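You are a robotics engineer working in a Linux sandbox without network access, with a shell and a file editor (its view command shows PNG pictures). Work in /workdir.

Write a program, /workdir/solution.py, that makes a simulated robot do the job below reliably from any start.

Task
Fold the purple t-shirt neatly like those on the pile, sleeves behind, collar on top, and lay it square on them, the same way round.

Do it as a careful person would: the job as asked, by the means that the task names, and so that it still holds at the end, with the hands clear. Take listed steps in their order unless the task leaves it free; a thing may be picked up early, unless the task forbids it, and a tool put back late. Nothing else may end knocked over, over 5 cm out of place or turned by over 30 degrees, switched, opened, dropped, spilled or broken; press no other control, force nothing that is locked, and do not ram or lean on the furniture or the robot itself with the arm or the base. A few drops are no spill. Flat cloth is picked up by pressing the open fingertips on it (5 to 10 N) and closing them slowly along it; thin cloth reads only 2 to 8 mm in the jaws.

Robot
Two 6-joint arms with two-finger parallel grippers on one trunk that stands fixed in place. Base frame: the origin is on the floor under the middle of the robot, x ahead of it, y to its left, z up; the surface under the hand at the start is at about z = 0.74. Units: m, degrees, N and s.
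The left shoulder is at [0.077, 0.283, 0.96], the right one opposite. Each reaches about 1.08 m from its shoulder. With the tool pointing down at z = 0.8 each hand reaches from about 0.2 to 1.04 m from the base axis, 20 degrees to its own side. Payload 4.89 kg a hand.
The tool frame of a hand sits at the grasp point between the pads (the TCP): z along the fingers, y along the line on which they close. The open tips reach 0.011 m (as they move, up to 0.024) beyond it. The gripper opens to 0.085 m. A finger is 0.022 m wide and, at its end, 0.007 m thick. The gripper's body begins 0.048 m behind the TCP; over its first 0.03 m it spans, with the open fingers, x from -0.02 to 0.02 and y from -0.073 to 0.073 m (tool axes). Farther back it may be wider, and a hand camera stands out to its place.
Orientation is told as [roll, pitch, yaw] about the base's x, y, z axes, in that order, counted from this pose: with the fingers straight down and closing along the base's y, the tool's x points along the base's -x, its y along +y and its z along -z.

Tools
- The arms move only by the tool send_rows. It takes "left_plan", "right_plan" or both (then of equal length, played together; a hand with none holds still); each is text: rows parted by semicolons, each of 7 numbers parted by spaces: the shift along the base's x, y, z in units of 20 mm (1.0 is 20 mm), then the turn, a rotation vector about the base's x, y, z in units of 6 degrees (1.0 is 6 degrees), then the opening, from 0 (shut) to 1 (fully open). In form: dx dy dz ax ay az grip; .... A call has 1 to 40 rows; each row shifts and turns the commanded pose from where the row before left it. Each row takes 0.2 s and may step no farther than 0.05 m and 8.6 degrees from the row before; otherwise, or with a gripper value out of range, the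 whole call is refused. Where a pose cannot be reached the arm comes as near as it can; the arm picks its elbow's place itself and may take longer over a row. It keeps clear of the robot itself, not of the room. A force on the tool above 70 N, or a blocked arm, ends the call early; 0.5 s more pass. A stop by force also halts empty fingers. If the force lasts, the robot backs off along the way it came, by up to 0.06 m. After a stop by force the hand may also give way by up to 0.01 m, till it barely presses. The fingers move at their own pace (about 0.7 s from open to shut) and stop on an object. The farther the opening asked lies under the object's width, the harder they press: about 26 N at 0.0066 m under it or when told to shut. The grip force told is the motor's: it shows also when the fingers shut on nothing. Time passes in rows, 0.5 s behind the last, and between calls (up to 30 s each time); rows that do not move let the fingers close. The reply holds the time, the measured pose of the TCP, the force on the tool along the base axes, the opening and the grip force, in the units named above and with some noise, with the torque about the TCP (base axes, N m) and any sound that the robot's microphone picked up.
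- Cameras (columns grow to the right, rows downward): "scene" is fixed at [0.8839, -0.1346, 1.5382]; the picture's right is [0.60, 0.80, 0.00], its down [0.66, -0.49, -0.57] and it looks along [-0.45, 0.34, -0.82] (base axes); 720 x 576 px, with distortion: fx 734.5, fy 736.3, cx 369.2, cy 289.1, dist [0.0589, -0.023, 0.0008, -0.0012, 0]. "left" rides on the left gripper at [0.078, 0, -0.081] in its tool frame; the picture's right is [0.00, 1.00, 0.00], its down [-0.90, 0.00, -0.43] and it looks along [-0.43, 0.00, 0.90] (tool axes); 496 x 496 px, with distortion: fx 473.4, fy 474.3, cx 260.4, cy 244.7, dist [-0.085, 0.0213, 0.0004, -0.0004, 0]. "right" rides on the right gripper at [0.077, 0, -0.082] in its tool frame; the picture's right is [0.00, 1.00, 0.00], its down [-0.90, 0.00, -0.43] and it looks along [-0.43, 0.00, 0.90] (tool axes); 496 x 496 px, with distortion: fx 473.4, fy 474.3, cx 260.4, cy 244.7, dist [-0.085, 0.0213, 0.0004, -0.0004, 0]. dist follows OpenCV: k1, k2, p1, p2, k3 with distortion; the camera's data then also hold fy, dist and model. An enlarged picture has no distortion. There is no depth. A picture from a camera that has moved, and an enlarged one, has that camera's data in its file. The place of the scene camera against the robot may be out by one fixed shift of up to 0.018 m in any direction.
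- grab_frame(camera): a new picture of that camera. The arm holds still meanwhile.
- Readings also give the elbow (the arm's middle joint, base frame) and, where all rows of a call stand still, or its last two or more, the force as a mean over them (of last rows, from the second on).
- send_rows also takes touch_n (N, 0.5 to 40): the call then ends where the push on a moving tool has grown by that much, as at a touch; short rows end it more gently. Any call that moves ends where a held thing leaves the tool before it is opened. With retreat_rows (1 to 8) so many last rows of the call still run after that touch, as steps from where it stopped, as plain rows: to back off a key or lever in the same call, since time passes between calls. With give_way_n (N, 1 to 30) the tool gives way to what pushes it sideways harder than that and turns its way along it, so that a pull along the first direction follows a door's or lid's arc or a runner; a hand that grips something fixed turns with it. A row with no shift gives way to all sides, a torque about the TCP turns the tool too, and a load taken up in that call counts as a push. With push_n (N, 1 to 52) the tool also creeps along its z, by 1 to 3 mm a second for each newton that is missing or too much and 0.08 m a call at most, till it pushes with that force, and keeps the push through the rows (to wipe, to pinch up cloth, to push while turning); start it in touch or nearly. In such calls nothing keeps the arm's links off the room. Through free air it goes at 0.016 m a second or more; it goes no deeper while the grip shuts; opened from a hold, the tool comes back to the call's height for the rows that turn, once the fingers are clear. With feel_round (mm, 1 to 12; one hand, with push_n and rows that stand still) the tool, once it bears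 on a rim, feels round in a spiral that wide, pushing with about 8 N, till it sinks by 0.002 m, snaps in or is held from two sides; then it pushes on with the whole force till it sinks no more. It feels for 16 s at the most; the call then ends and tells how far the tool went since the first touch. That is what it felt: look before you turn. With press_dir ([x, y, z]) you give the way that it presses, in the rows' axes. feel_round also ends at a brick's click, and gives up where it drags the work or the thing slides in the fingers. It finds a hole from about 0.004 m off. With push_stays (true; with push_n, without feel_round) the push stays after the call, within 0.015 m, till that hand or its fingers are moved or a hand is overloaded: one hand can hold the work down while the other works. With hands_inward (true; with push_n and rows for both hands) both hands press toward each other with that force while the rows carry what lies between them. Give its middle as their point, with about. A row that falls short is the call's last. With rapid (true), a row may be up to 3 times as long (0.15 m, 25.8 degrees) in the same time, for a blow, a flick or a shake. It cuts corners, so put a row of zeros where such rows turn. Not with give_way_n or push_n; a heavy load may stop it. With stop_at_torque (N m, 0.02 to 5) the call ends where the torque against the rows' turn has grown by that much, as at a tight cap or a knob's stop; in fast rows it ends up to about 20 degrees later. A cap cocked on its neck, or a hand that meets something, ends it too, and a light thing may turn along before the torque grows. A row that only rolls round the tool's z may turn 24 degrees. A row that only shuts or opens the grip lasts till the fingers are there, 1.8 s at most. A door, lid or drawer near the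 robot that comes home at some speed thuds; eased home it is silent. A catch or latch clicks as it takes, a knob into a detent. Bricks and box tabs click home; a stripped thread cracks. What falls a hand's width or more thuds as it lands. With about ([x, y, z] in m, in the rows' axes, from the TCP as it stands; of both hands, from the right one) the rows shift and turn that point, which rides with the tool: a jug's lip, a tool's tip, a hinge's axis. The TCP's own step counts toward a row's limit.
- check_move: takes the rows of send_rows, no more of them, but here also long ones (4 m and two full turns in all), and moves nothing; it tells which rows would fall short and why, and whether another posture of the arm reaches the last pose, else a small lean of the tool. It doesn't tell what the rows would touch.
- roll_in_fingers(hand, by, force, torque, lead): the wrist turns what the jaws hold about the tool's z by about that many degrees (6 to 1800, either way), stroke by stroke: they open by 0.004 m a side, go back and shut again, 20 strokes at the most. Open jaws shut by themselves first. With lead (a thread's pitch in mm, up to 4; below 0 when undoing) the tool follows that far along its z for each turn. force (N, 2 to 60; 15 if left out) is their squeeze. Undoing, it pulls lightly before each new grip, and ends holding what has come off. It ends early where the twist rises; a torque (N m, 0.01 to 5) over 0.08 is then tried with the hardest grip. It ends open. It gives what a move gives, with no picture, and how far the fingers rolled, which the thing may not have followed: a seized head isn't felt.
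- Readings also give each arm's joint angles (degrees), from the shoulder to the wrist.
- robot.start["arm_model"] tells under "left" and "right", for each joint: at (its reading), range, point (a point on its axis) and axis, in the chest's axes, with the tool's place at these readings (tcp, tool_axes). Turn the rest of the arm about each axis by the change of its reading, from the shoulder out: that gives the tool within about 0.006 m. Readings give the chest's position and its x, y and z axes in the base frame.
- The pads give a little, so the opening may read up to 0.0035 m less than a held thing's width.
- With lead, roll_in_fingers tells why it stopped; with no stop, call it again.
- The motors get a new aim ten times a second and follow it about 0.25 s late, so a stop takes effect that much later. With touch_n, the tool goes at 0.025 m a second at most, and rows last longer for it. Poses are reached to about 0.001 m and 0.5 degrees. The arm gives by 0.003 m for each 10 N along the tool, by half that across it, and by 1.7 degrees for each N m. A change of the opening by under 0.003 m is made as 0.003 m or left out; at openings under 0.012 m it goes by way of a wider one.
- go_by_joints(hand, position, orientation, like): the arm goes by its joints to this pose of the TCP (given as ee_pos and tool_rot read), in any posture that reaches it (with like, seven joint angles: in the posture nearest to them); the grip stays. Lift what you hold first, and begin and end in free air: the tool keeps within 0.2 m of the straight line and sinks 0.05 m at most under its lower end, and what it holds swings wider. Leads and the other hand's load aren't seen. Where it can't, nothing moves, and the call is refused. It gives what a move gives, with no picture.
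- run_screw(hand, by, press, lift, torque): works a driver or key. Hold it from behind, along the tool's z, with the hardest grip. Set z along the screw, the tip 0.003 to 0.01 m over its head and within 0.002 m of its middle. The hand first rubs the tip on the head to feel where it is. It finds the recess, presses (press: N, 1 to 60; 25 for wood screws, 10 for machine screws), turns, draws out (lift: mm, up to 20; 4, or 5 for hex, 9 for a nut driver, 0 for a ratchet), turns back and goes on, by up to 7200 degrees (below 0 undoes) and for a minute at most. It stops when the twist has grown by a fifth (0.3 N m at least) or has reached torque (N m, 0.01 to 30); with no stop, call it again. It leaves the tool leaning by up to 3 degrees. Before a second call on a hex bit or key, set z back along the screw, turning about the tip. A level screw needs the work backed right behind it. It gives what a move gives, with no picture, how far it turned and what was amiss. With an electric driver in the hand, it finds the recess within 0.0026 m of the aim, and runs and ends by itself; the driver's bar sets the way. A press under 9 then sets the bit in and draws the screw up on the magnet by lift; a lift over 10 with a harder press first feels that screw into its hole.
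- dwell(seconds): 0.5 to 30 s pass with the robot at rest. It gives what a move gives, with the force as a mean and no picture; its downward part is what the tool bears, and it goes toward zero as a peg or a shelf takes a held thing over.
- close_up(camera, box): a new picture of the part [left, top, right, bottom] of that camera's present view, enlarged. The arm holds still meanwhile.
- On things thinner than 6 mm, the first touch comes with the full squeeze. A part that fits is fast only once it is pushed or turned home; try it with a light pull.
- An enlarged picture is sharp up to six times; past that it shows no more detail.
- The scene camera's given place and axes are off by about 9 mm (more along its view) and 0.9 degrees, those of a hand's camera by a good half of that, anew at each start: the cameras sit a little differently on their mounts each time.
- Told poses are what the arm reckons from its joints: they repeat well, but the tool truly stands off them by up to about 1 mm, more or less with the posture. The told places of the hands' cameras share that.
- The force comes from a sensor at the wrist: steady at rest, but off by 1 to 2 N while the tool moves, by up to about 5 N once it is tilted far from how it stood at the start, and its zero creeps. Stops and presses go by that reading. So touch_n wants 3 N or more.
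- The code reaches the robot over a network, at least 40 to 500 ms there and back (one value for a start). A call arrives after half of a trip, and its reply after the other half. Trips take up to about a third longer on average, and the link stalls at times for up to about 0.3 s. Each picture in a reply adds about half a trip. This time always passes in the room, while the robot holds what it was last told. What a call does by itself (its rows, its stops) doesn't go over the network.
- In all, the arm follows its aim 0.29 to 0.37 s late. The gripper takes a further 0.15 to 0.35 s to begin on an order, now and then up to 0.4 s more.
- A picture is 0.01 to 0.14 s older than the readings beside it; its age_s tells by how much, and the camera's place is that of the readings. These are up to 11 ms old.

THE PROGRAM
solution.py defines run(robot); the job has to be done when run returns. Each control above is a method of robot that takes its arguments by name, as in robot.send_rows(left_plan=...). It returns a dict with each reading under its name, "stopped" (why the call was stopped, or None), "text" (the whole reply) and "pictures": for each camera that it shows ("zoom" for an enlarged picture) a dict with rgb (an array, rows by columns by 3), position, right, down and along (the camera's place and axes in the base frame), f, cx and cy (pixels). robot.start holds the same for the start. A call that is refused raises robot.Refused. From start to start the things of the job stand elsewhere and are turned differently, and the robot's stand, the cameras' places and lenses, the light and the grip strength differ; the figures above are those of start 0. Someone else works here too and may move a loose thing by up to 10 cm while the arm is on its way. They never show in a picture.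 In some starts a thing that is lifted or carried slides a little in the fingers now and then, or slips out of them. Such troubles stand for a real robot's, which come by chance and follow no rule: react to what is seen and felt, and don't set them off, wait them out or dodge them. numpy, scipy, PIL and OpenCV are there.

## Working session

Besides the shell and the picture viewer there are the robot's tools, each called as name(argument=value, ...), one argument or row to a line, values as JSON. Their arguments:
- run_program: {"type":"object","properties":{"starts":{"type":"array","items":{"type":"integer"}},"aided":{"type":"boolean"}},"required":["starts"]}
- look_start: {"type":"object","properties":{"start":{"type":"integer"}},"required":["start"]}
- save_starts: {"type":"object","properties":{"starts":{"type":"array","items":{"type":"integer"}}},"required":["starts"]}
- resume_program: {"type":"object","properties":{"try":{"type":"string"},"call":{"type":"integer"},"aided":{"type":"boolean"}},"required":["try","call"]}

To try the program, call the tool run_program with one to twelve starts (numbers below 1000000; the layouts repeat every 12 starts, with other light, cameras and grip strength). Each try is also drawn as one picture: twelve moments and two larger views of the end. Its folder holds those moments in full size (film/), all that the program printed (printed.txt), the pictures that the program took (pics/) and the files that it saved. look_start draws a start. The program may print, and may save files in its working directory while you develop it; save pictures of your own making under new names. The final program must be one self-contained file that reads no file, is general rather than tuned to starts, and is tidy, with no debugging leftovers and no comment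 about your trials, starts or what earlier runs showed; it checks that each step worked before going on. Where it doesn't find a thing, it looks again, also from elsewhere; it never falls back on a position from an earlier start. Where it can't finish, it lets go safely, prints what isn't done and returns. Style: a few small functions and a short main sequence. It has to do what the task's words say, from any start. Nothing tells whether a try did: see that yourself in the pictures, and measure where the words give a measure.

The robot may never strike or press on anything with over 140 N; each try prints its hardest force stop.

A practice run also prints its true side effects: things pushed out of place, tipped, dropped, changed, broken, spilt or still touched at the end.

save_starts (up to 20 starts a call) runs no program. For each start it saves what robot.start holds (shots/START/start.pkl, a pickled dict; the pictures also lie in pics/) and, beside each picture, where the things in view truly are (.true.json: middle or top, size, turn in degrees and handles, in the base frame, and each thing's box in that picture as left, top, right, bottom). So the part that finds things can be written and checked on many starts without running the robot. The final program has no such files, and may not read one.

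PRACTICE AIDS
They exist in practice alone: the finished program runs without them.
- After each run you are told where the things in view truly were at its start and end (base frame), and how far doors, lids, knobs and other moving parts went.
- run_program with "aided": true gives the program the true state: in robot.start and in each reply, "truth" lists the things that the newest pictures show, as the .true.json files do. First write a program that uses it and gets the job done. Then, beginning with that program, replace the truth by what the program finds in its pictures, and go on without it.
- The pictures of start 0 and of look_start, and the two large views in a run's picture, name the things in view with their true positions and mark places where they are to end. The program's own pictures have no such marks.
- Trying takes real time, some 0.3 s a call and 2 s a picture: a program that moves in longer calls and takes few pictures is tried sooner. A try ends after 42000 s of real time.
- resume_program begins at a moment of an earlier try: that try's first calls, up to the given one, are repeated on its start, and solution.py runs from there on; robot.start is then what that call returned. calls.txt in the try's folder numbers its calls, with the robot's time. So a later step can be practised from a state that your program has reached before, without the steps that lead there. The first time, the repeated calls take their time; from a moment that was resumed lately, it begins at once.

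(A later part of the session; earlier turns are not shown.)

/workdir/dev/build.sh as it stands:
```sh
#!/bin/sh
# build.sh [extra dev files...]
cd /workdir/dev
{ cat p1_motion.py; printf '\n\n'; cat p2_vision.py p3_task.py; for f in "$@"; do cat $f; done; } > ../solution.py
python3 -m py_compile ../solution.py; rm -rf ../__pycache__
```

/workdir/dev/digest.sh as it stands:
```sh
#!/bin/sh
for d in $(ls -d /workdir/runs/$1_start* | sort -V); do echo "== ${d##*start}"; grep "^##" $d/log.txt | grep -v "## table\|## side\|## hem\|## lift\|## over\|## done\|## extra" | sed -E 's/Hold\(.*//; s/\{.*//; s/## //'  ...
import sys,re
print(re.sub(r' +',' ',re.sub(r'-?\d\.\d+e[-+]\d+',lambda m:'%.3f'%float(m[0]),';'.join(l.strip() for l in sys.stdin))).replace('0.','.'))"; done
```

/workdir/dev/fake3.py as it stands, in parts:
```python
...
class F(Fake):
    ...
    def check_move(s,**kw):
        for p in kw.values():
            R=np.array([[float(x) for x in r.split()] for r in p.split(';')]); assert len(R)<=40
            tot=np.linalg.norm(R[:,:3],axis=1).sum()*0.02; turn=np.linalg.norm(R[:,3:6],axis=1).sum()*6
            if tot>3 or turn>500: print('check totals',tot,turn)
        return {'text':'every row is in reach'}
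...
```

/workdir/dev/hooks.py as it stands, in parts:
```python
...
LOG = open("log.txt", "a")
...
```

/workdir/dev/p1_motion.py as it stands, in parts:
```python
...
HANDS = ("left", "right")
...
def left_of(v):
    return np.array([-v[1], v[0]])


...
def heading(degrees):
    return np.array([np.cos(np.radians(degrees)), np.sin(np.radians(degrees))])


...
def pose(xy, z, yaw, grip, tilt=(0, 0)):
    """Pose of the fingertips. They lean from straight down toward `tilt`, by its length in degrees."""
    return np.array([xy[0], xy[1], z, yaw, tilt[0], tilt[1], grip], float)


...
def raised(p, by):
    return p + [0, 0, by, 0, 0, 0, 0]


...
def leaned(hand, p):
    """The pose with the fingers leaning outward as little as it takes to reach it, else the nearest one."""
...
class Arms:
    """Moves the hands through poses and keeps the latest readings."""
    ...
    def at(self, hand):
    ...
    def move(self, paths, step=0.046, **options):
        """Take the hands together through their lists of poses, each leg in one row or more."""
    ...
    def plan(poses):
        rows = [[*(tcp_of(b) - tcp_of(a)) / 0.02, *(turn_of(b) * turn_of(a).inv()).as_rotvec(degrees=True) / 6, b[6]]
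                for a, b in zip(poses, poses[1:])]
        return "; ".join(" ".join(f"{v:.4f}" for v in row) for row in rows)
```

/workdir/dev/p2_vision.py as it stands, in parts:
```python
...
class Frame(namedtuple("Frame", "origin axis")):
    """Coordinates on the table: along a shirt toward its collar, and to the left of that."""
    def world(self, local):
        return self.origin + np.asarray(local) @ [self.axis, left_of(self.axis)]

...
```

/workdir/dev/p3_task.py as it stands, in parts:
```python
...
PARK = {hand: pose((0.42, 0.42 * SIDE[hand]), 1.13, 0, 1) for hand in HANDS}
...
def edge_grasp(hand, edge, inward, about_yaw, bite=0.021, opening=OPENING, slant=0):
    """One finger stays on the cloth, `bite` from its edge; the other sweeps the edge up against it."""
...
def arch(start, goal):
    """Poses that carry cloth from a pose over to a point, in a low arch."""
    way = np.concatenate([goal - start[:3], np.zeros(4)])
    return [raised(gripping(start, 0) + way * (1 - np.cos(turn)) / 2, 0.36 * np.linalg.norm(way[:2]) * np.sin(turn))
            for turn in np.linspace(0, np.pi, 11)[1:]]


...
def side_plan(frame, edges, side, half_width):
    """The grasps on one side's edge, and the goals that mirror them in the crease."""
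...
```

```bash
cd /workdir/runs; for k in 0 1 2 3 8 9; do grep -v "^\[" 028_start$k/log.txt | cut -c1-200 | head -8; done; grep -n "check\]\|## table\|## side\|## spread" 029_start253/log.txt | cut -c1-260 | tail -12
```

```text
site 0.97 0.163 180 side -1 far 0.17
  left slant 10 lean [ -0.  -0. -10.] 0/24:1 0/24:1 0/32:1 0/44:1 -15/24:ok -15/24:ok -15/32:1 -15/44:1
  left slant 20 lean [ -0.  -0. -20.] 0/24:1 0/24:1 0/32:1 0/44:1 -15/24:ok -15/24:ok -15/32:1 -15/44:1
  left slant 30 lean [ -0.  -0. -30.] 0/24:1 0/24:1 0/32:1 0/44:1 -15/24:ok -15/24:ok -15/32:1 -15/44:1
site 0.97 0.163 180 side -1 far 0.225
  left slant 10 lean [ -0.  -0. -10.] 0/30:1 0/30:1 0/32:1 0/44:1 -15/30:5 -15/30:5 -15/32:6 -15/44:6
  left slant 20 lean [ -0.  -0. -20.] 0/30:1 0/30:1 0/32:1 0/44:1 -15/30:ok -15/30:ok -15/32:ok -15/44:ok
  left slant 30 lean [ -0.  -0. -30.] 0/30:1 0/30:1 0/32:1 0/44:1 -15/30:ok -15/30:ok -15/32:ok -15/44:ok
site 0.94 0.165 182 side -1 far 0.17
  left slant 10 lean [  2.   0. -10.] 0/13:ok 0/20:ok 0/32:8 0/44:8 -15/12:ok -15/20:ok -15/32:ok -15/44:ok
  left slant 20 lean [  2.   1. -20.] 0/13:ok 0/20:ok 0/32:8 0/44:ok -15/13:ok -15/20:ok -15/32:ok -15/44:ok
  left slant 30 lean [  2.   1. -30.] 0/14:ok 0/20:ok 0/32:8 0/44:ok -15/13:ok -15/20:ok -15/32:ok -15/44:ok
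site 0.94 0.165 182 side -1 far 0.225
  left slant 10 lean [  2.   0. -10.] 0/33:7 0/32:7 0/32:7 0/44:7 -15/32:7 -15/31:8 -15/32:7 -15/44:6
  left slant 20 lean [  2.   1. -20.] 0/33:8 0/32:8 0/32:8 0/44:8 -15/33:7 -15/31:7 -15/32:7 -15/44:ok
  left slant 30 lean [  2.   1. -30.] 0/34:8 0/32:8 0/32:8 0/44:8 -15/33:5 -15/31:5 -15/32:5 -15/44:ok
site 0.97 0.2 175 side -1 far 0.17
  left slant 10 lean [ -5.  -1. -10.] 0/33:1 0/33:1 0/33:1 0/44:1 -15/34:ok -15/34:ok -15/34:ok -15/44:ok
  left slant 20 lean [ -5.  -2. -20.] 0/33:1 0/33:1 0/33:1 0/44:1 -15/34:ok -15/34:ok -15/34:ok -15/44:ok
  left slant 30 lean [ -5.  -3. -30.] 0/33:1 0/33:1 0/33:1 0/44:1 -15/34:ok -15/34:ok -15/34:ok -15/44:ok
site 0.97 0.2 175 side -1 far 0.225
  left slant 10 lean [ -5.  -1. -10.] reach reach reach reach reach reach reach reach
  left slant 20 lean [ -5.  -2. -20.] reach reach reach reach reach reach reach reach
  left slant 30 lean [ -5.  -3. -30.] reach reach reach reach reach reach reach reach
site 0.96 0.17 188 side -1 far 0.17
  left slant 10 lean [  8.   1. -10.] 0/8:ok 0/20:ok 0/32:ok 0/44:ok -15/6:ok -15/20:ok -15/32:ok -15/44:ok
  left slant 20 lean [  8.   3. -20.] 0/10:ok 0/20:ok 0/32:ok 0/44:ok -15/8:ok -15/20:ok -15/32:ok -15/44:ok
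  left slant 30 lean [  8.   4. -30.] 0/12:ok 0/20:ok 0/32:ok 0/44:ok -15/10:ok -15/20:ok -15/32:ok -15/44:ok
site 0.96 0.17 188 side -1 far 0.225
  left slant 10 lean [  8.   1. -10.] 0/20:ok 0/20:ok 0/32:6 0/44:7 -15/18:ok -15/20:ok -15/32:ok -15/44:ok
  left slant 20 lean [  8.   3. -20.] 0/22:ok 0/20:ok 0/32:7 0/44:7 -15/20:ok -15/20:ok -15/32:ok -15/44:ok
  left slant 30 lean [  8.   4. -30.] 0/24:7 0/20:ok 0/32:7 0/44:7 -15/22:ok -15/20:ok -15/32:ok -15/44:ok
site 0.99 0.17 180 side -1 far 0.17
  left slant 10 lean [ -0.   2. -10.] 0/37:1 0/34:1 0/34:1 0/44:1 -15/35:1 -15/32:1 -15/32:1 -15/44:1
  left slant 20 lean [ -0.   2. -20.] 0/37:1 0/34:1 0/34:1 0/44:1 -15/35:1 -15/32:1 -15/32:1 -15/44:1
  left slant 30 lean [ -0.   2. -30.] 0/37:1 0/34:1 0/34:1 0/44:1 -15/35:1 -15/32:4 -15/32:4 -15/44:1
site 0.99 0.17 180 side -1 far 0.225
  left slant 10 lean [ -0.   2. -10.] 0/32:1 0/29:1 0/32:1 0/44:1 -15/32:ok -15/29:ok -15/32:ok -15/44:ok
  left slant 20 lean [ -0.   2. -20.] 0/32:1 0/29:1 0/32:1 0/44:1 -15/32:ok -15/29:ok -15/32:ok -15/44:ok
  left slant 30 lean [ -0.   2. -30.] 0/32:1 0/29:1 0/32:1 0/44:1 -15/32:ok -15/29:ok -15/32:ok -15/44:ok
site 0.94 0.165 172 side -1 far 0.17
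  left slant 10 lean [ -8.  -1. -10.] 0/29:1 0/29:1 0/32:1 0/44:1 -15/31:1 -15/31:1 -15/32:1 -15/44:1
  left slant 20 lean [ -8.  -3. -20.] 0/29:1 0/29:1 0/32:1 0/44:1 -15/31:1 -15/31:1 -15/32:1 -15/44:1
  left slant 30 lean [ -8.  -4. -30.] 0/29:1 0/29:1 0/32:1 0/44:1 -15/31:1 -15/31:1 -15/32:1 -15/44:1
site 0.94 0.165 172 side -1 far 0.225
  left slant 10 lean [ -8.  -1. -10.] 0/22:ok 0/22:ok 0/32:5 0/44:5 -15/24:ok -15/24:ok -15/32:ok -15/44:ok
  left slant 20 lean [ -8.  -3. -20.] 0/22:ok 0/22:ok 0/32:1 0/44:1 -15/24:ok -15/24:ok -15/32:ok -15/44:ok
  left slant 30 lean [ -8.  -4. -30.] 0/22:ok 0/22:ok 0/32:1 0/44:1 -15/24:ok -15/24:ok -15/32:ok -15/44:ok
37:## table Pile(frame=Frame(origin=([ 0.778 , -0.170]), axis=([0.842, 0.537])), length=(0.208), width=(0.176)) 0.772 0.450 0.639 [0.925 0.167 ]
40:## spread 0 [-] tips58 Hold(kind='tips', places=[([0.670 , 0.216]), ([0.856, 0.081])], run=Frame(origin=([ 0.490, -0.023 ]), axis=([0.529, 0.848 ])), flips=False)
51:## spread 1 [0.809 0.257 0.427 80] hem0 Hold(kind='hem', places=([[0.777 , 0.114], [0.542, 0.115]]), run=Frame(origin=([0.465, 0.167 ]), axis=([1., 0.])), flips=np.False_)
62:## spread 2 [0.929 0.292 0.450 180] flat None
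63:## side 1 [0.017 0.150] [0.284 0.205] [0.928 0.129] [0.662 0.181 ] Frame(origin=([0.946 , 0.163]), axis=([-0.999 , 0.036]))
72:[70 check] ['(row 8: the arm would meet the other arm', '(row 5: the arm would meet the other arm']
73:[71 check] ['(row 8: the arm would meet the other arm', '(row 5: the arm would meet the other arm']
74:[72 check] ['(row 8: the arm would meet the other arm', '(row 7: the arm would meet the other arm']
```

```bash
cd /workdir/dev; ./digest.sh 029 | cut -c1-900; for d in /workdir/runs/029_start*; do grep "## table" $d/log.txt | cut -c1-200; done
```

```text
== 252
spread 0 [-] tips58;spread 1 [.750 .273 .402 80] hem0;spread 2 [.921 .304 .429 180] flat None;measure [ .415 .18 .994 178.037] [ .216 -.002];measure [ .239 .181 .987 178.537] [ .125 -.001];stack (26, 0);layers left 0 6.5;layers right 0 6.0;final [-.017 .001 .048 .796 .003 .958] [-.132 -.09 ] [.11 .094];final [-.014 .002 .048 .815 .005 .957] [-.132 -.091] [.111 .094];final [-.008 .004 .045 .811 .009 .952] [-.133 -.09 ] [.116 .093];final [-.008 .004 .046 .812 .009 .952] [-.133 -.09 ] [.116 .093];mishap the shirt sticks out over the edge of the pile
== 253
spread 0 [-] tips58;spread 1 [.809 .257 .427 80] hem0;spread 2 [.929 .292 .450 180] flat None;mishap the hands cannot both reach the shirt's side
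== 254
spread 0 [-] tips58;spread 1 [.835 .262 .420 85] hem0;spread 2 [.916 .270 .443 180] flat None;measure [ .423 .177 .994 -179.700] [.218 .006];measure [ .232 .181 .985 172.231] [.121 .006];stack (26, 0);layers left 0 7.100;layers right 0 6.5;final [-.023 -.004 .048 .791 .009 .988] [-.111 -.095] [.115 .092];final [-.018 -.003 .04 .874 .014 .983] [-.109 -.096] [.12 .092]
== 255
spread 0 [-] tips58;spread 1 [.841 .262 .411 80] hem0;spread 2 [.885 .281 .440 175] flat None;measure [.424 .172 .997 177.400] [ .218 -.001];measure [ .233 .178 .978 174.466] [.12 .002];stack (26, 0);layers left 0 9.700;layers right 0 6.899;final [-.028 -. .035 .86 .01 .976] [-.108 -.102] [.116 .086];final [-.016 -.001 .032 .912 .019 .972] [-.103 -.103] [.125 .087]
== 257
spread 0 [-] tips58;spread 1 [.784 .294 .396 75] hem0;spread 2 [.931 .306 .440 180] flat None;measure [ .423 .177 1.005 -178.800] [.22 .013];measure [ .229 .18 .991 -177.876] [.12 .011];stack (26, 0);layers left 163 8.0;layers right 0 7.2;rewipe;final [.012 .011 .046 .854 .025 .979] [-.103 -.088] [.131 .108];mishap the shirt does not lie smooth and square on the pile
== 259
spread 0 [-] tips58;spread 1 [.863 .257 .420 85] hem0;spread 2 [.906 .280 .442 180] flat None;measure [ .43 .188 .978 -177.743] [.221 .004];measure [ .235 .193 .978 175.257] [.121 .003];stack (26, 0);layers left 0 6.5;layers right 0 7.100;final [-.031 -.01 .04 .88 .009 .98 ] [-.112 -.106] [.115 .103]
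== 260
spread 0 [-] tips58;spread 1 [.750 .264 .411 85] hem0;spread 2 [.851 .266 .432 175] shoulders72;spread 3 [.764 .261 .366 70] hem0;spread 4 [.901 .249 .440 -175 UP] shoulders72;spread 5 [.806 .306 .380 65] hem0;mishap the shirt did not come to lie flat
== 261
spread 0 [-] tips58;spread 1 [.814 .277 .427 85] hem0;spread 2 [.922 .300 .442 180] flat None;measure [ .431 .175 .996 -179.500] [.222 .005];missed ['right'];measure [ .227 .181 .968 172.969] [.118 .001];stack (26, 0);layers left 0 7.6;layers right 0 7.3;final [-.037 -.003 .039 .84 -. .993] [-.109 -.094] [.105 .09 ];final [-.028 -.004 .033 .908 .004 .996] [-.106 -.094] [.109 .091];final [-.021 -.005 .033 .918 .01 1. ] [-.103 -.095] [.115 .091]
== 263
spread 0 [-] tips58;spread 1 [.760 .274 .394 80] hem0;spread 2 [.927 .302 .439 180] flat None;measure [ .42 .179 .989 -178.818] [.218 .002];measure [ .239 .182 .992 -178.818] [.125 .004];stack (26, 0);layers left 0 6.3;layers right 0 6.7;final [-.017 -.002 .042 .821 .005 .995] [-.119 -.1 ] [.11 .098];final [-.009 -.003 .039 .885 .019 .985] [-.118 -.101] [.124 .099]
== 265
spread 0 [-] tips58;spread 1 [.799 .262 .420 80] hem0;spread 2 [.922 .282 .437 180] flat None;measure [ .43 .181 .983 -178.198] [.22 .008];measure [ .229 .185 .98 17.802] [.118 .007];stack (26, 0);layers left 0 6.8;layers right 0 6.8;final [-.031 -.003 .046 .778 .004 .998] [-.103 -.099] [.109 .089];final [-.028 -.003 .037 .831 .012 .985] [-.103 -.098] [.117 .089];final [-.019 -.003 .037 .829 .018 .982] [-.103 -.099] [.123 .091];final [-.012 -.003 .038 .818 .024 .976] [-.102 -.099] [.13 .09]
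== 269
spread 0 [-] tips58;spread 1 [.769 .276 .407 80] hem0;spread 2 [.925 .290 .434 180] shoulders72;spread 3 [.771 .274 .372 75 UP] hem0F;spread 4 [.898 .296 .422 175] shoulders72;spread 5 [.770 .299 .384 65 UP] hem0F;mishap the shirt did not come to lie flat
== 281
spread 0 [-] tips58;spread 1 [.846 .272 .424 85] hem0;spread 2 [.926 .277 .446 175] flat None;measure [.424 .178 .986 179.800] [.218 .008];measure [ .229 .181 .984 -179.654] [.118 .005];stack (26, 0);layers left 1148 7.5;layers right 0 7.2;rewipe;final [-.03 .011 .041 .89 .006 1.004] [-.114 -.088] [.112 .106]
## table Pile(frame=Frame(origin=([ 0.524, -0.288]), axis=([0.994, 0.102])), length=(0.213), width=(0.178)) 0.774 0.350 0.590 [0.825 0.081 ]
## table Pile(frame=Frame(origin=([ 0.778 , -0.170]), axis=([0.842, 0.537])), length=(0.208), width=(0.176)) 0.772 0.450 0.639 [0.925 0.167 ]
## table Pile(frame=Frame(origin=([ 0.514 , -0.260]), axis=([ 0.943, -0.331])), length=(0.211), width=(0.178)) 0.775 0.297 0.544 [0.82 0.131]
## table Pile(frame=Frame(origin=([ 0.624, -0.250]), axis=([0.997, 0.065])), length=(0.212), width=(0.177)) 0.774 0.401 0.543 [0.876 0.113 ]
## table Pile(frame=Frame(origin=([ 0.508, -0.596]), axis=([ 0.984, -0.176])), length=(0.212), width=(0.177)) 0.773 0.300 0.244 [0.82 0.004]
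## table Pile(frame=Frame(origin=([ 0.584, -0.363]), axis=([0.916, 0.400])), length=(0.212), width=(0.179)) 0.773 0.399 0.591 [0.874 0.094]
## table Pile(frame=Frame(origin=([ 0.383, -0.364 ]), axis=([ 0.915, -0.402])), length=(0.212), width=(0.177)) 0.774 0.198 0.541 [0.768 0.04 ]
## table Pile(frame=Frame(origin=([ 0.571, -0.186]), axis=([0.826, 0.563])), length=(0.210), width=(0.176)) 0.774 0.350 0.640 [0.825 0.211 ]
## table Pile(frame=Frame(origin=([ 0.614, -0.318]), axis=([0.984, 0.175])), length=(0.211), width=(0.177)) 0.773 0.352 0.493 [0.827 0.047]
## table Pile(frame=Frame(origin=([ 0.780, -0.169]), axis=([0.855, 0.517])), length=(0.211), width=(0.178)) 0.774 0.449 0.636 [0.924 0.169 ]
## table Pile(frame=Frame(origin=([ 0.510, -0.597]), axis=([ 0.982, -0.186])), length=(0.212), width=(0.177)) 0.775 0.302 0.244 [0.82 0.004]
## table Pile(frame=Frame(origin=([ 0.510, -0.595]), axis=([ 0.982, -0.187])), length=(0.212), width=(0.177)) 0.774 0.301 0.243 [0.82 0.003]
```

```bash
cd /workdir/dev; for f in p1_motion p2_vision p3_task; do cp $f.py ${f}_v9.py; done
cat > probe4.py <<'EOF'


def _run(robot):
    arms = Arms(robot); raw = robot.robot
    arms.move({h: [PARK[h]] for h in HANDS})
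    sites = [(0.946, 0.163, 178), (0.95, 0.17, 174), (0.926, 0.165, 178), (0.926, 0.165, 172), (0.96, 0.165, 181), (0.926, 0.165, 184), (0.846, 0.21, 178), (0.846, 0.22, 172), (0.90, 0.113, 174), (0.91, 0.175, 176), (0.936, 0.18, 176), (0.86, 0.23, 184)]
    x, y, a = sites[K % 12]; frame = Frame(np.array([x, y]), heading(a))
    side = -1
    for far in (0.17, 0.2, 0.225):
        edges = [(0.018, 0.15), (0.285, far)]
        out = []
        for ls in (10, 20):
          for low in (1, 0.55):
            for sl, sr in ((0, 0), (0, 20), (0, 35), (20, 20), (25, 35)):
                try:
                    grasps, goals = side_plan(frame, edges, side, 0.089)
                    grasps["left"] = edge_grasp("left", frame.world((0.018, -0.15)), left_of(frame.axis), 0, slant=ls)
                except Mishap:
                    out.append("R"); continue
                paths = {}
                for h, s in (("left", -sl), ("right", sr)):
                    path = arch(grasps[h].pose, goals[h])
                    for p, t in zip(path, np.linspace(0, np.pi, 11)[1:]):
                        p[5] += s * np.sin(t)
                        if h == "right": p[2] -= (1 - low) * 0.36 * np.linalg.norm(goals[h][:2] - grasps[h].pose[:2]) * np.sin(t)
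                    paths[h] = [raised(grasps[h].pose, 0.06), grasps[h].pose] + path
                plans = {h + "_plan": arms.plan([arms.at(h)] + [leaned(h, p) for p in path]) for h, path in paths.items()}
                m = re.findall(r"\(row (\d+): ([^;]*)", raw.check_move(**plans)["text"])
                out.append((m[0][0] + ("" if "other arm" in m[0][1] else "!") if m else "ok"))
            out.append("|")
        print("site", x, y, a, "far", far, " ".join(f"{o:>2}" for o in out), file=LOG, flush=True)
EOF
./build.sh hooks.py probe4.py
```

```text
(no output)
```

run_program(
  starts=[0,1,2,3,4,5,6,7,8,9,10,11],
  aided=true,
)

```text
start 0: the program ran to its end; ended at 13 s after 61 calls; force stops 0; side effects: none; picture: runs/030_start0/film.png
truly, at the start (base frame, m): purple t-shirt middle [0.683, 0.095, 0.766], its own corners (two of the hem, then the upper outer ends) [[0.702, 0.094, 0.741], [0.652, 0.138, 0.741], [0.62, 0.166, 0.745], [0.768, 0.045, 0.741]], the middle of its top edge [0.647, 0.204, 0.741], 24% lying open; folded purple t-shirt middle [0.53, -0.288, 0.771], turned -84.0 degrees; folded purple t-shirt middle [0.542, -0.279, 0.75], turned -86.0 degrees
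truly, at the end (base frame, m): purple t-shirt middle [0.683, 0.095, 0.766], its own corners (two of the hem, then the upper outer ends) [[0.702, 0.094, 0.741], [0.652, 0.138, 0.741], [0.62, 0.166, 0.745], [0.768, 0.045, 0.741]], the middle of its top edge [0.647, 0.204, 0.741], 24% lying open; folded purple t-shirt middle [0.53, -0.288, 0.771], turned -84.0 degrees; folded purple t-shirt middle [0.542, -0.279, 0.75], turned -86.0 degrees

start 1: the program ran to its end; ended at 15 s after 61 calls; force stops 0; side effects: none; picture: runs/030_start1/film.png
truly, at the start (base frame, m): purple t-shirt middle [0.747, 0.122, 0.766], its own corners (two of the hem, then the upper outer ends) [[0.766, 0.124, 0.741], [0.711, 0.162, 0.741], [0.676, 0.185, 0.745], [0.838, 0.084, 0.741]], the middle of its top edge [0.698, 0.227, 0.741], 24% lying open; folded purple t-shirt middle [0.783, -0.168, 0.771], turned -57.0 degrees; folded purple t-shirt middle [0.788, -0.163, 0.75], turned -60.0 degrees
truly, at the end (base frame, m): purple t-shirt middle [0.747, 0.122, 0.766], its own corners (two of the hem, then the upper outer ends) [[0.766, 0.124, 0.741], [0.711, 0.162, 0.741], [0.676, 0.185, 0.745], [0.838, 0.084, 0.741]], the middle of its top edge [0.698, 0.227, 0.741], 24% lying open

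start 2: the program ran to its end; ended at 8 s after 61 calls; force stops 0; side effects: none; picture: runs/030_start2/film.png
truly, at the start (base frame, m): purple t-shirt middle [0.566, -0.033, 0.766], its own corners (two of the hem, then the upper outer ends) [[0.582, -0.043, 0.741], [0.56, 0.02, 0.741], [0.545, 0.059, 0.745], [0.617, -0.118, 0.741]], the middle of its top edge [0.587, 0.08, 0.741], 24% lying open; folded purple t-shirt middle [0.516, -0.263, 0.771], turned -109.0 degrees; folded purple t-shirt middle [0.525, -0.26, 0.75], turned -112.0 degrees
truly, at the end (base frame, m): purple t-shirt middle [0.566, -0.033, 0.766], its own corners (two of the hem, then the upper outer ends) [[0.582, -0.043, 0.741], [0.56, 0.02, 0.741], [0.545, 0.059, 0.745], [0.617, -0.118, 0.741]], the middle of its top edge [0.587, 0.08, 0.741], 24% lying open; folded purple t-shirt middle [0.516, -0.263, 0.771], turned -109.0 degrees; folded purple t-shirt middle [0.525, -0.26, 0.75], turned -112.0 degrees

start 3: the program ran to its end; ended at 10 s after 61 calls; force stops 0; side effects: none; picture: runs/030_start3/film.png
truly, at the start (base frame, m): purple t-shirt middle [0.67, 0.031, 0.766], its own corners (two of the hem, then the upper outer ends) [[0.686, 0.019, 0.741], [0.669, 0.084, 0.741], [0.658, 0.125, 0.745], [0.713, -0.058, 0.741]], the middle of its top edge [0.702, 0.141, 0.741], 24% lying open; folded purple t-shirt middle [0.626, -0.251, 0.771], turned -87.0 degrees; folded purple t-shirt middle [0.638, -0.245, 0.75], turned -89.0 degrees
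truly, at the end (base frame, m): purple t-shirt middle [0.67, 0.031, 0.766], its own corners (two of the hem, then the upper outer ends) [[0.686, 0.019, 0.741], [0.669, 0.084, 0.741], [0.658, 0.125, 0.745], [0.713, -0.058, 0.741]], the middle of its top edge [0.702, 0.141, 0.741], 24% lying open

start 4: the program ran to its end; ended at 7 s after 61 calls; force stops 0; side effects: none; picture: runs/030_start4/film.png
truly, at the start (base frame, m): purple t-shirt middle [0.604, 0.044, 0.766], its own corners (two of the hem, then the upper outer ends) [[0.623, 0.04, 0.741], [0.581, 0.092, 0.741], [0.554, 0.125, 0.745], [0.68, -0.019, 0.741]], the middle of its top edge [0.588, 0.158, 0.741], 24% lying open; folded purple t-shirt middle [0.567, -0.243, 0.771], turned -83.0 degrees; folded purple t-shirt middle [0.579, -0.233, 0.75], turned -86.0 degrees
truly, at the end (base frame, m): purple t-shirt middle [0.604, 0.044, 0.766], its own corners (two of the hem, then the upper outer ends) [[0.623, 0.04, 0.741], [0.581, 0.092, 0.741], [0.554, 0.125, 0.745], [0.68, -0.019, 0.741]], the middle of its top edge [0.588, 0.158, 0.741], 24% lying open; folded purple t-shirt middle [0.567, -0.243, 0.771], turned -83.0 degrees

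start 5: the program ran to its end; ended at 16 s after 61 calls; force stops 0; side effects: none; picture: runs/030_start5/film.png
truly, at the start (base frame, m): purple t-shirt middle [0.587, -0.306, 0.766], its own corners (two of the hem, then the upper outer ends) [[0.606, -0.307, 0.741], [0.559, -0.26, 0.741], [0.528, -0.231, 0.745], [0.67, -0.36, 0.741]], the middle of its top edge [0.558, -0.194, 0.741], 24% lying open; folded purple t-shirt middle [0.512, -0.6, 0.771], turned -100.0 degrees; folded purple t-shirt middle [0.522, -0.602, 0.75], turned -103.0 degrees
truly, at the end (base frame, m): purple t-shirt middle [0.587, -0.306, 0.766], its own corners (two of the hem, then the upper outer ends) [[0.606, -0.307, 0.741], [0.559, -0.26, 0.741], [0.528, -0.231, 0.745], [0.67, -0.36, 0.741]], the middle of its top edge [0.558, -0.194, 0.741], 24% lying open; folded purple t-shirt middle [0.512, -0.6, 0.771], turned -100.0 degrees

start 6: the program ran to its end; ended at 25 s after 61 calls; force stops 0; side effects: none; picture: runs/030_start6/film.png
truly, at the start (base frame, m): purple t-shirt middle [0.657, 0.128, 0.766], its own corners (two of the hem, then the upper outer ends) [[0.672, 0.116, 0.741], [0.659, 0.182, 0.741], [0.651, 0.223, 0.745], [0.695, 0.037, 0.741]], the middle of its top edge [0.696, 0.237, 0.741], 24% lying open; folded purple t-shirt middle [0.566, -0.235, 0.771], turned -103.0 degrees; folded purple t-shirt middle [0.576, -0.235, 0.75], turned -106.0 degrees
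truly, at the end (base frame, m): purple t-shirt middle [0.657, 0.128, 0.766], its own corners (two of the hem, then the upper outer ends) [[0.672, 0.116, 0.741], [0.659, 0.182, 0.741], [0.651, 0.223, 0.745], [0.695, 0.037, 0.741]], the middle of its top edge [0.696, 0.237, 0.741], 24% lying open; folded purple t-shirt middle [0.566, -0.235, 0.771], turned -103.0 degrees

start 7: the program ran to its end; ended at 22 s after 61 calls; force stops 0; side effects: none; picture: runs/030_start7/film.png
truly, at the start (base frame, m): purple t-shirt middle [0.681, 0.133, 0.766], its own corners (two of the hem, then the upper outer ends) [[0.699, 0.13, 0.741], [0.656, 0.181, 0.741], [0.629, 0.213, 0.745], [0.758, 0.072, 0.741]], the middle of its top edge [0.661, 0.247, 0.741], 24% lying open; folded purple t-shirt middle [0.59, -0.363, 0.771], turned -66.0 degrees; folded purple t-shirt middle [0.597, -0.357, 0.75], turned -69.0 degrees
truly, at the end (base frame, m): purple t-shirt middle [0.681, 0.133, 0.766], its own corners (two of the hem, then the upper outer ends) [[0.699, 0.13, 0.741], [0.656, 0.181, 0.741], [0.629, 0.213, 0.745], [0.758, 0.072, 0.741]], the middle of its top edge [0.661, 0.247, 0.741], 24% lying open; folded purple t-shirt middle [0.59, -0.363, 0.771], turned -66.0 degrees; folded purple t-shirt middle [0.597, -0.357, 0.75], turned -69.0 degrees

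start 8: the program ran to its end; ended at 20 s after 61 calls; force stops 0; side effects: none; picture: runs/030_start8/film.png
truly, at the start (base frame, m): purple t-shirt middle [0.484, -0.038, 0.766], its own corners (two of the hem, then the upper outer ends) [[0.5, -0.048, 0.741], [0.478, 0.015, 0.741], [0.463, 0.054, 0.745], [0.535, -0.123, 0.741]], the middle of its top edge [0.505, 0.075, 0.741], 24% lying open; folded purple t-shirt middle [0.384, -0.368, 0.771], turned -114.0 degrees; folded purple t-shirt middle [0.393, -0.363, 0.75], turned -116.0 degrees
truly, at the end (base frame, m): purple t-shirt middle [0.484, -0.038, 0.766], its own corners (two of the hem, then the upper outer ends) [[0.5, -0.048, 0.741], [0.478, 0.015, 0.741], [0.463, 0.054, 0.745], [0.535, -0.123, 0.741]], the middle of its top edge [0.505, 0.075, 0.741], 24% lying open; folded purple t-shirt middle [0.384, -0.368, 0.771], turned -114.0 degrees; folded purple t-shirt middle [0.393, -0.363, 0.75], turned -116.0 degrees

start 9: the program ran to its end; ended at 10 s after 61 calls; force stops 0; side effects: none; picture: runs/030_start9/film.png
truly, at the start (base frame, m): purple t-shirt middle [0.675, 0.068, 0.766], its own corners (two of the hem, then the upper outer ends) [[0.692, 0.06, 0.741], [0.663, 0.12, 0.741], [0.645, 0.158, 0.745], [0.734, -0.011, 0.741]], the middle of its top edge [0.685, 0.183, 0.741], 24% lying open; folded purple t-shirt middle [0.576, -0.186, 0.771], turned -56.0 degrees; folded purple t-shirt middle [0.58, -0.18, 0.75], turned -58.0 degrees
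truly, at the end (base frame, m): purple t-shirt middle [0.675, 0.068, 0.766], its own corners (two of the hem, then the upper outer ends) [[0.692, 0.06, 0.741], [0.663, 0.12, 0.741], [0.645, 0.158, 0.745], [0.734, -0.011, 0.741]], the middle of its top edge [0.685, 0.183, 0.741], 24% lying open

start 10: the program ran to its end; ended at 10 s after 61 calls; force stops 0; side effects: none; picture: runs/030_start10/film.png
truly, at the start (base frame, m): purple t-shirt middle [0.593, 0.093, 0.766], its own corners (two of the hem, then the upper outer ends) [[0.611, 0.087, 0.741], [0.574, 0.143, 0.741], [0.551, 0.178, 0.745], [0.662, 0.023, 0.741]], the middle of its top edge [0.587, 0.208, 0.741], 24% lying open; folded purple t-shirt middle [0.507, -0.298, 0.771], turned -87.0 degrees; folded purple t-shirt middle [0.518, -0.292, 0.75], turned -90.0 degrees
truly, at the end (base frame, m): purple t-shirt middle [0.593, 0.093, 0.766], its own corners (two of the hem, then the upper outer ends) [[0.611, 0.087, 0.741], [0.574, 0.143, 0.741], [0.551, 0.178, 0.745], [0.662, 0.023, 0.741]], the middle of its top edge [0.587, 0.208, 0.741], 24% lying open; folded purple t-shirt middle [0.507, -0.298, 0.771], turned -87.0 degrees; folded purple t-shirt middle [0.518, -0.292, 0.75], turned -90.0 degrees

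start 11: the program ran to its end; ended at 25 s after 61 calls; force stops 0; side effects: none; picture: runs/030_start11/film.png
truly, at the start (base frame, m): purple t-shirt middle [0.638, -0.04, 0.766], its own corners (two of the hem, then the upper outer ends) [[0.657, -0.04, 0.741], [0.606, 0.003, 0.741], [0.574, 0.03, 0.745], [0.724, -0.088, 0.741]], the middle of its top edge [0.6, 0.069, 0.741], 24% lying open; folded purple t-shirt middle [0.618, -0.321, 0.771], turned -80.0 degrees; folded purple t-shirt middle [0.629, -0.309, 0.75], turned -83.0 degrees; peg bowl middle [0.945, -0.6, 0.766], turned 90.0 degrees
truly, at the end (base frame, m): purple t-shirt middle [0.638, -0.04, 0.766], its own corners (two of the hem, then the upper outer ends) [[0.657, -0.04, 0.741], [0.606, 0.003, 0.741], [0.574, 0.03, 0.745], [0.724, -0.088, 0.741]], the middle of its top edge [0.6, 0.069, 0.741], 24% lying open; folded purple t-shirt middle [0.618, -0.321, 0.771], turned -80.0 degrees
```

```bash
cd /workdir/runs; echo "cols: ls10 full | ls10 low | ls20 full | ls20 low ; each: (0,0) (0,20) (0,35) (20,20) (25,35)"; for k in 0 1 2 3 4 5 6 7 8 9 10 11; do grep "^site" 030_start$k/log.txt; done
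```

```text
cols: ls10 full | ls10 low | ls20 full | ls20 low ; each: (0,0) (0,20) (0,35) (20,20) (25,35)
site 0.946 0.163 178 far 0.17  8 ok ok ok ok  | ok ok ok ok ok  |  1  1  1  1  1  |  1  1  1  1  1  |
site 0.946 0.163 178 far 0.2  8 ok ok  4 ok  |  8 ok ok ok ok  |  1  1  1  1  1  |  1  1  1  1  1  |
site 0.946 0.163 178 far 0.225  8 ok ok  4 ok  |  8 ok ok ok ok  |  1  1  1  1  1  |  1  1  1  1  1  |
site 0.95 0.17 174 far 0.17  1  1  1  1  1  |  1  1  1  1  1  |  1  1  1  1  1  |  1  1  1  1  1  |
site 0.95 0.17 174 far 0.2  1  1  1  1  1  |  1  1  1  1  1  |  1  1  1  1  1  |  1  1  1  1  1  |
site 0.95 0.17 174 far 0.225 ok ok ok ok ok  | ok ok ok ok ok  | ok ok ok ok ok  | ok ok ok ok ok  |
site 0.926 0.165 178 far 0.17 ok ok ok ok ok  | ok ok ok ok ok  | ok ok ok ok ok  | ok ok ok ok ok  |
site 0.926 0.165 178 far 0.2  8 ok ok ok ok  | ok ok ok ok ok  |  9 ok ok ok ok  | ok ok ok ok ok  |
site 0.926 0.165 178 far 0.225  8 ok ok ok ok  | ok ok ok ok ok  |  8 ok ok ok ok  | ok ok ok ok ok  |
site 0.926 0.165 172 far 0.17  9 ok ok ok ok  | ok ok ok ok ok  |  1  1  1  1  1  |  1  1  1  1  1  |
site 0.926 0.165 172 far 0.2  9 ok ok ok ok  | ok ok ok ok ok  |  1  1  1  1  1  |  1  1  1  1  1  |
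site 0.926 0.165 172 far 0.225 ok ok ok ok ok  | ok ok ok ok ok  |  5 ok ok ok ok  | ok ok ok ok ok  |
site 0.96 0.165 181 far 0.17 ok ok ok ok ok  | ok ok ok ok ok  | ok ok ok ok ok  | ok ok ok ok ok  |
site 0.96 0.165 181 far 0.2  1  1  1  1  1  |  1  1  1  1  1  |  1  1  1  1  1  |  1  1  1  1  1  |
site 0.96 0.165 181 far 0.225  1  1  1  1  1  |  1  1  1  1  1  |  1  1  1  1  1  |  1  1  1  1  1  |
site 0.926 0.165 184 far 0.17 ok ok ok ok ok  | ok ok ok ok ok  | ok ok ok ok ok  | ok ok ok ok ok  |
site 0.926 0.165 184 far 0.2 ok ok ok ok ok  | ok ok ok ok ok  | ok ok ok ok ok  | ok ok ok ok ok  |
site 0.926 0.165 184 far 0.225  6 ok ok ok ok  | ok ok ok ok ok  |  6 ok ok ok ok  | ok ok ok ok ok  |
site 0.846 0.21 178 far 0.17 ok ok ok ok ok  | ok ok ok ok ok  | ok ok ok ok ok  | ok ok ok ok ok  |
site 0.846 0.21 178 far 0.2 ok ok ok ok ok  | ok ok ok ok ok  | ok ok ok ok ok  | ok ok ok ok ok  |
site 0.846 0.21 178 far 0.225 ok ok ok ok ok  | ok ok ok ok ok  | ok ok ok ok ok  | ok ok ok ok ok  |
site 0.846 0.22 172 far 0.17 ok ok ok ok ok  | ok ok ok ok ok  | ok ok ok ok ok  | ok ok ok ok ok  |
site 0.846 0.22 172 far 0.2 ok ok ok ok ok  | ok ok ok ok ok  | ok ok ok ok ok  | ok ok ok ok ok  |
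site 0.846 0.22 172 far 0.225 ok ok ok ok ok  | ok ok ok ok ok  | ok ok ok ok ok  | ok ok ok ok ok  |
site 0.9 0.113 174 far 0.17 ok ok ok ok ok  | ok ok ok ok ok  | ok ok ok ok ok  | ok ok ok ok ok  |
site 0.9 0.113 174 far 0.2 ok ok ok ok ok  | ok ok ok ok ok  | ok ok ok ok ok  | ok ok ok ok ok  |
site 0.9 0.113 174 far 0.225  9  8 ok 10 ok  | ok ok ok ok ok  |  9  9 ok 11 ok  | ok ok ok ok ok  |
site 0.91 0.175 176 far 0.17 ok ok ok ok ok  | ok ok ok ok ok  | ok ok ok ok ok  | ok ok ok ok ok  |
site 0.91 0.175 176 far 0.2  9 ok ok ok ok  | ok ok ok ok ok  |  9 ok ok ok ok  | ok ok ok ok ok  |
site 0.91 0.175 176 far 0.225  9 ok ok ok ok  | ok ok ok ok ok  |  9 ok ok ok ok  | ok ok ok ok ok  |
site 0.936 0.18 176 far 0.17  9 ok ok ok ok  | ok ok ok ok ok  |  1  1  1  1  1  |  1  1  1  1  1  |
site 0.936 0.18 176 far 0.2  9 ok ok ok ok  | ok ok ok ok ok  |  9 ok ok ok ok  |  9 ok ok ok ok  |
site 0.936 0.18 176 far 0.225  5 ok ok ok ok  | ok ok ok ok ok  |  5 ok ok ok ok  | ok ok ok ok ok  |
site 0.86 0.23 184 far 0.17 ok ok ok ok ok  | ok ok ok ok ok  | ok ok ok ok ok  | ok ok ok ok ok  |
site 0.86 0.23 184 far 0.2 ok ok ok ok ok  | ok ok ok ok ok  | ok ok ok ok ok  | ok ok ok ok ok  |
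site 0.86 0.23 184 far 0.225 ok ok ok ok ok  | ok ok ok ok ok  | ok ok ok ok ok  | ok ok ok ok ok  |
```

```bash
cd /workdir/dev; python3 t_true.py 022,023,029; python3 t_stroke.py 029 254,255,259,261,263,265,281 0.42
```

```text
228 L 227 table: neck-fold 220 neck-hem  41 | pile: neck-fold 201 neck-hem  13 | neck  97 -13 mid -11   3 near -107  -75,  -99  97 far  84  -92,  93  77 h 42 (39)
229 L 219 table: neck-fold 213 neck-hem  48 | pile: neck-fold 181 neck-hem  35 | neck  87 -13 mid -23 -10 near -107  -93,  -81  99 far  88  -81,  88  62 h 48 (50)
230 L 230 table: neck-fold 223 neck-hem  56 | pile: neck-fold 205 neck-hem  32 | neck 106  -8 mid -10   1 near -105  -78,  -91 100 far  96  -80, 100  78 h 41 (47)
231 L 227 table: neck-fold 223 neck-hem  53 | pile: neck-fold 205 neck-hem  33 | neck 106  -2 mid -13   6 near  -98  -87, -100 108 far  89  -89,  98  82 h 38 (47)
232 L 236 table: neck-fold 229 neck-hem  58 | pile: neck-fold 220 neck-hem  45 | neck 112  -8 mid -13   2 near -109  -93, -107 106 far  86  -99,  88  96 h 40 (52)
233 L 229 table: neck-fold 224 neck-hem  56 | pile: neck-fold 198 neck-hem  25 | neck  90  -6 mid -16   6 near -111  -74, -105 111 far  86  -90,  82  88 h 49 (47)
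234 L 225 table: neck-fold 222 neck-hem  54 | pile: neck-fold 216 neck-hem  38 | neck 108   3 mid -10   3 near -107  -89, -109  84 far  88  -82,  87  88 h 37 (41)
236 L 237 table: neck-fold 234 neck-hem  59 | pile: neck-fold 222 neck-hem  40 | neck 110 -13 mid -14  -1 near -110  -90, -114  97 far 106  -75,  92  79 h 34 (40)
238 L 229 table: neck-fold 224 neck-hem  60 | pile: neck-fold 215 neck-hem  52 | neck 111   6 mid -12   3 near -104  -88, -103  96 far  98  -80,  88  87 h 38 (46)
239 L 236 table: neck-fold 226 neck-hem  60 | pile: neck-fold 205 neck-hem  90 | neck  98  -9 mid -29  14 near -123  -30,  -92 113 far  92  -82,  89  73 h 55 (41)
mean [230, 224, 55, 207, 40, 103, -6, -15, 3, -108, -80, -100, 101, 91, -85, 91, 81, 42, 45]
240 L 229 table: neck-fold 223 neck-hem  46 | pile: neck-fold 212 neck-hem  26 | neck 107   0 mid  -9  -6 near -103  -94, -108  91 far 101  -82,  82  92 h 38 (39)
242 L 234 table: neck-fold 224 neck-hem  54 | pile: neck-fold 209 neck-hem  34 | neck  94   0 mid -20   2 near -116  -83, -114  97 far  96  -84,  82  80 h 35 (37)
243 L 220 table: neck-fold 215 neck-hem  42 | pile: neck-fold 198 neck-hem  25 | neck 101   5 mid  -9   7 near -105  -84,  -88 103 far  89  -90,  75  95 h 42 (46)
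244 L 227 table: neck-fold 217 neck-hem  38 | pile: neck-fold 208 neck-hem  20 | neck 103 -10 mid -12  -6 near -106  -90, -105  94 far  89  -94,  92  85 h 36 (39)
245 L 226 table: neck-fold 218 neck-hem  36 | pile: neck-fold 186 neck-hem  -4 | neck  89  -3 mid  -2  -3 near  -93  -99, -101  87 far 101  -92,  84  92 h 49 (41)
246 L 229 table: neck-fold 226 neck-hem  58 | pile: neck-fold 216 neck-hem  44 | neck 110  -3 mid -12   9 near -112  -76, -102 100 far  96  -84,  93  82 h 40 (42)
247 L 222 table: neck-fold 216 neck-hem  39 | pile: neck-fold 207 neck-hem  29 | neck 125 -15 mid  11  -6 near  -82  -97,  -82  88 far 105  -82, 105  84 h 43 (40)
248 L 230 table: neck-fold 226 neck-hem  46 | pile: neck-fold 210 neck-hem  26 | neck  97  -2 mid -17  -1 near -111  -91, -114  87 far  93  -79,  86  75 h 37 (43)
249 L 231 table: neck-fold 223 neck-hem  57 | pile: neck-fold 176 neck-hem   7 | neck 101 -11 mid  13   3 near  -85  -73,  -63 107 far 108  -85, 128  66 h 49 (48)
251 L 226 table: neck-fold 221 neck-hem  38 | pile: neck-fold 202 neck-hem  16 | neck  90  -8 mid -19   0 near -114  -78, -109  97 far  83  -81,  67  89 h 37 (39)
mean [227, 221, 45, 202, 22, 102, -5, -8, 0, -103, -86, -99, 95, 96, -85, 90, 84, 41, 41]
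252 L 239 table: neck-fold 230 neck-hem  61 | pile: neck-fold 198 neck-hem  89 | neck  99   5 mid -27  10 near  -83  -82, -116  85 far 100  -76,  84  88 h 49 (45)
254 L 232 table: neck-fold 226 neck-hem  55 | pile: neck-fold 209 neck-hem  34 | neck 106  -8 mid -13  -6 near -108  -88,  -97  86 far  96  -82,  92  77 h 46 (44)
255 L 233 table: neck-fold 229 neck-hem  57 | pile: neck-fold 211 neck-hem  37 | neck 107   6 mid -11  -3 near  -98 -100, -108  76 far  87  -85,  86  85 h 40 (40)
257 L 229 table: neck-fold 224 neck-hem  41 | pile: neck-fold 207 neck-hem  42 | neck 123 -12 mid   6   9 near  -90  -74,  -79 109 far 112  -84, 128  77 h 44 (41)
259 L 235 table: neck-fold 234 neck-hem  81 | pile: neck-fold 219 neck-hem  66 | neck 109  -6 mid -20  -3 near -109  -96, -111  93 far  91  -92,  90  82 h 46 (46)
263 L 239 table: neck-fold 228 neck-hem  65 | pile: neck-fold 214 neck-hem  49 | neck  99  -2 mid -17   1 near -109  -99, -120  89 far 104  -76,  83  88 h 43 (55)
265 L 229 table: neck-fold 220 neck-hem  65 | pile: neck-fold 199 neck-hem  44 | neck  98 -14 mid -12  -6 near  -97  -89, -105  88 far  91  -88,  94  70 h 47 (48)
281 L 229 table: neck-fold 222 neck-hem  68 | pile: neck-fold 211 neck-hem  42 | neck 100  10 mid -17   7 near -114  -72, -108 104 far  85  -81,  87 101 h 40 (48)
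mean [233, 227, 62, 209, 50, 105, -3, -14, 1, -101, -87, -105, 91, 96, -83, 93, 83, 44, 46]
254 /v099_done neck [106.  -8.] 1 hem [80. 64.] near [-108.  -97.] far [92. 96.] mid [-13.  -6.] h 46
254 /v106_done neck [108.  -8.] 1 hem [81. 64.] near [-107.  -96.] far [93. 98.] mid [-10.  -7.] h 46
255 /v103_done neck [107.   6.] 1 hem [82. 59.] near [-108.  -98.] far [86. 87.] mid [-11.  -3.] h 40
255 /v110_done neck [114.   7.] 1 hem [85. 64.] near [-104.  -91.] far [ 88. 111.] mid [-5. -4.] h 37
259 /v103_done neck [109.  -6.] 2 hem [74. 12.] near [-111. -109.] far [90. 91.] mid [-20.  -3.] h 46
261 /v106_done neck [94. -3.] 10 hem [80. 67.] near [-109. -102.] far [86. 96.] mid [-14.   1.] h 49
261 /v113_done neck [100.  -4.] 4 hem [80. 68.] near [-106.  -98.] far [82. 85.] mid [-10.   1.] h 38
261 /v120_done neck [104.  -4.] 3 hem [81. 68.] near [-103.  -94.] far [88. 91.] mid [-7.  0.] h 39
263 /v101_done neck [99. -2.] 8 hem [37. 62.] near [-120. -109.] far [ 83. 104.] mid [-17.   1.] h 43
263 /v108_done neck [102.  -3.] 1 hem [42. 63.] near [-119. -107.] far [ 88. 112.] mid [-14.   1.] h 33
265 /v103_done neck [ 98. -14.] 1 hem [79. 31.] near [-105.  -97.] far [91. 94.] mid [-12.  -6.] h 47
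265 /v110_done neck [101. -14.] 1 hem [80. 32.] near [-103.  -95.] far [95. 96.] mid [-10.  -6.] h 46
265 /v117_done neck [106. -14.] 1 hem [81. 32.] near [-99. -92.] far [94. 95.] mid [-7. -6.] h 44
265 /v124_done neck [113. -14.] 1 hem [85. 34.] near [-95. -86.] far [ 98. 102.] mid [-2. -6.] h 44
281 /v107_done neck [100.  10.] 1 hem [70. 45.] near [-114. -108.] far [85. 87.] mid [-17.   7.] h 40
```

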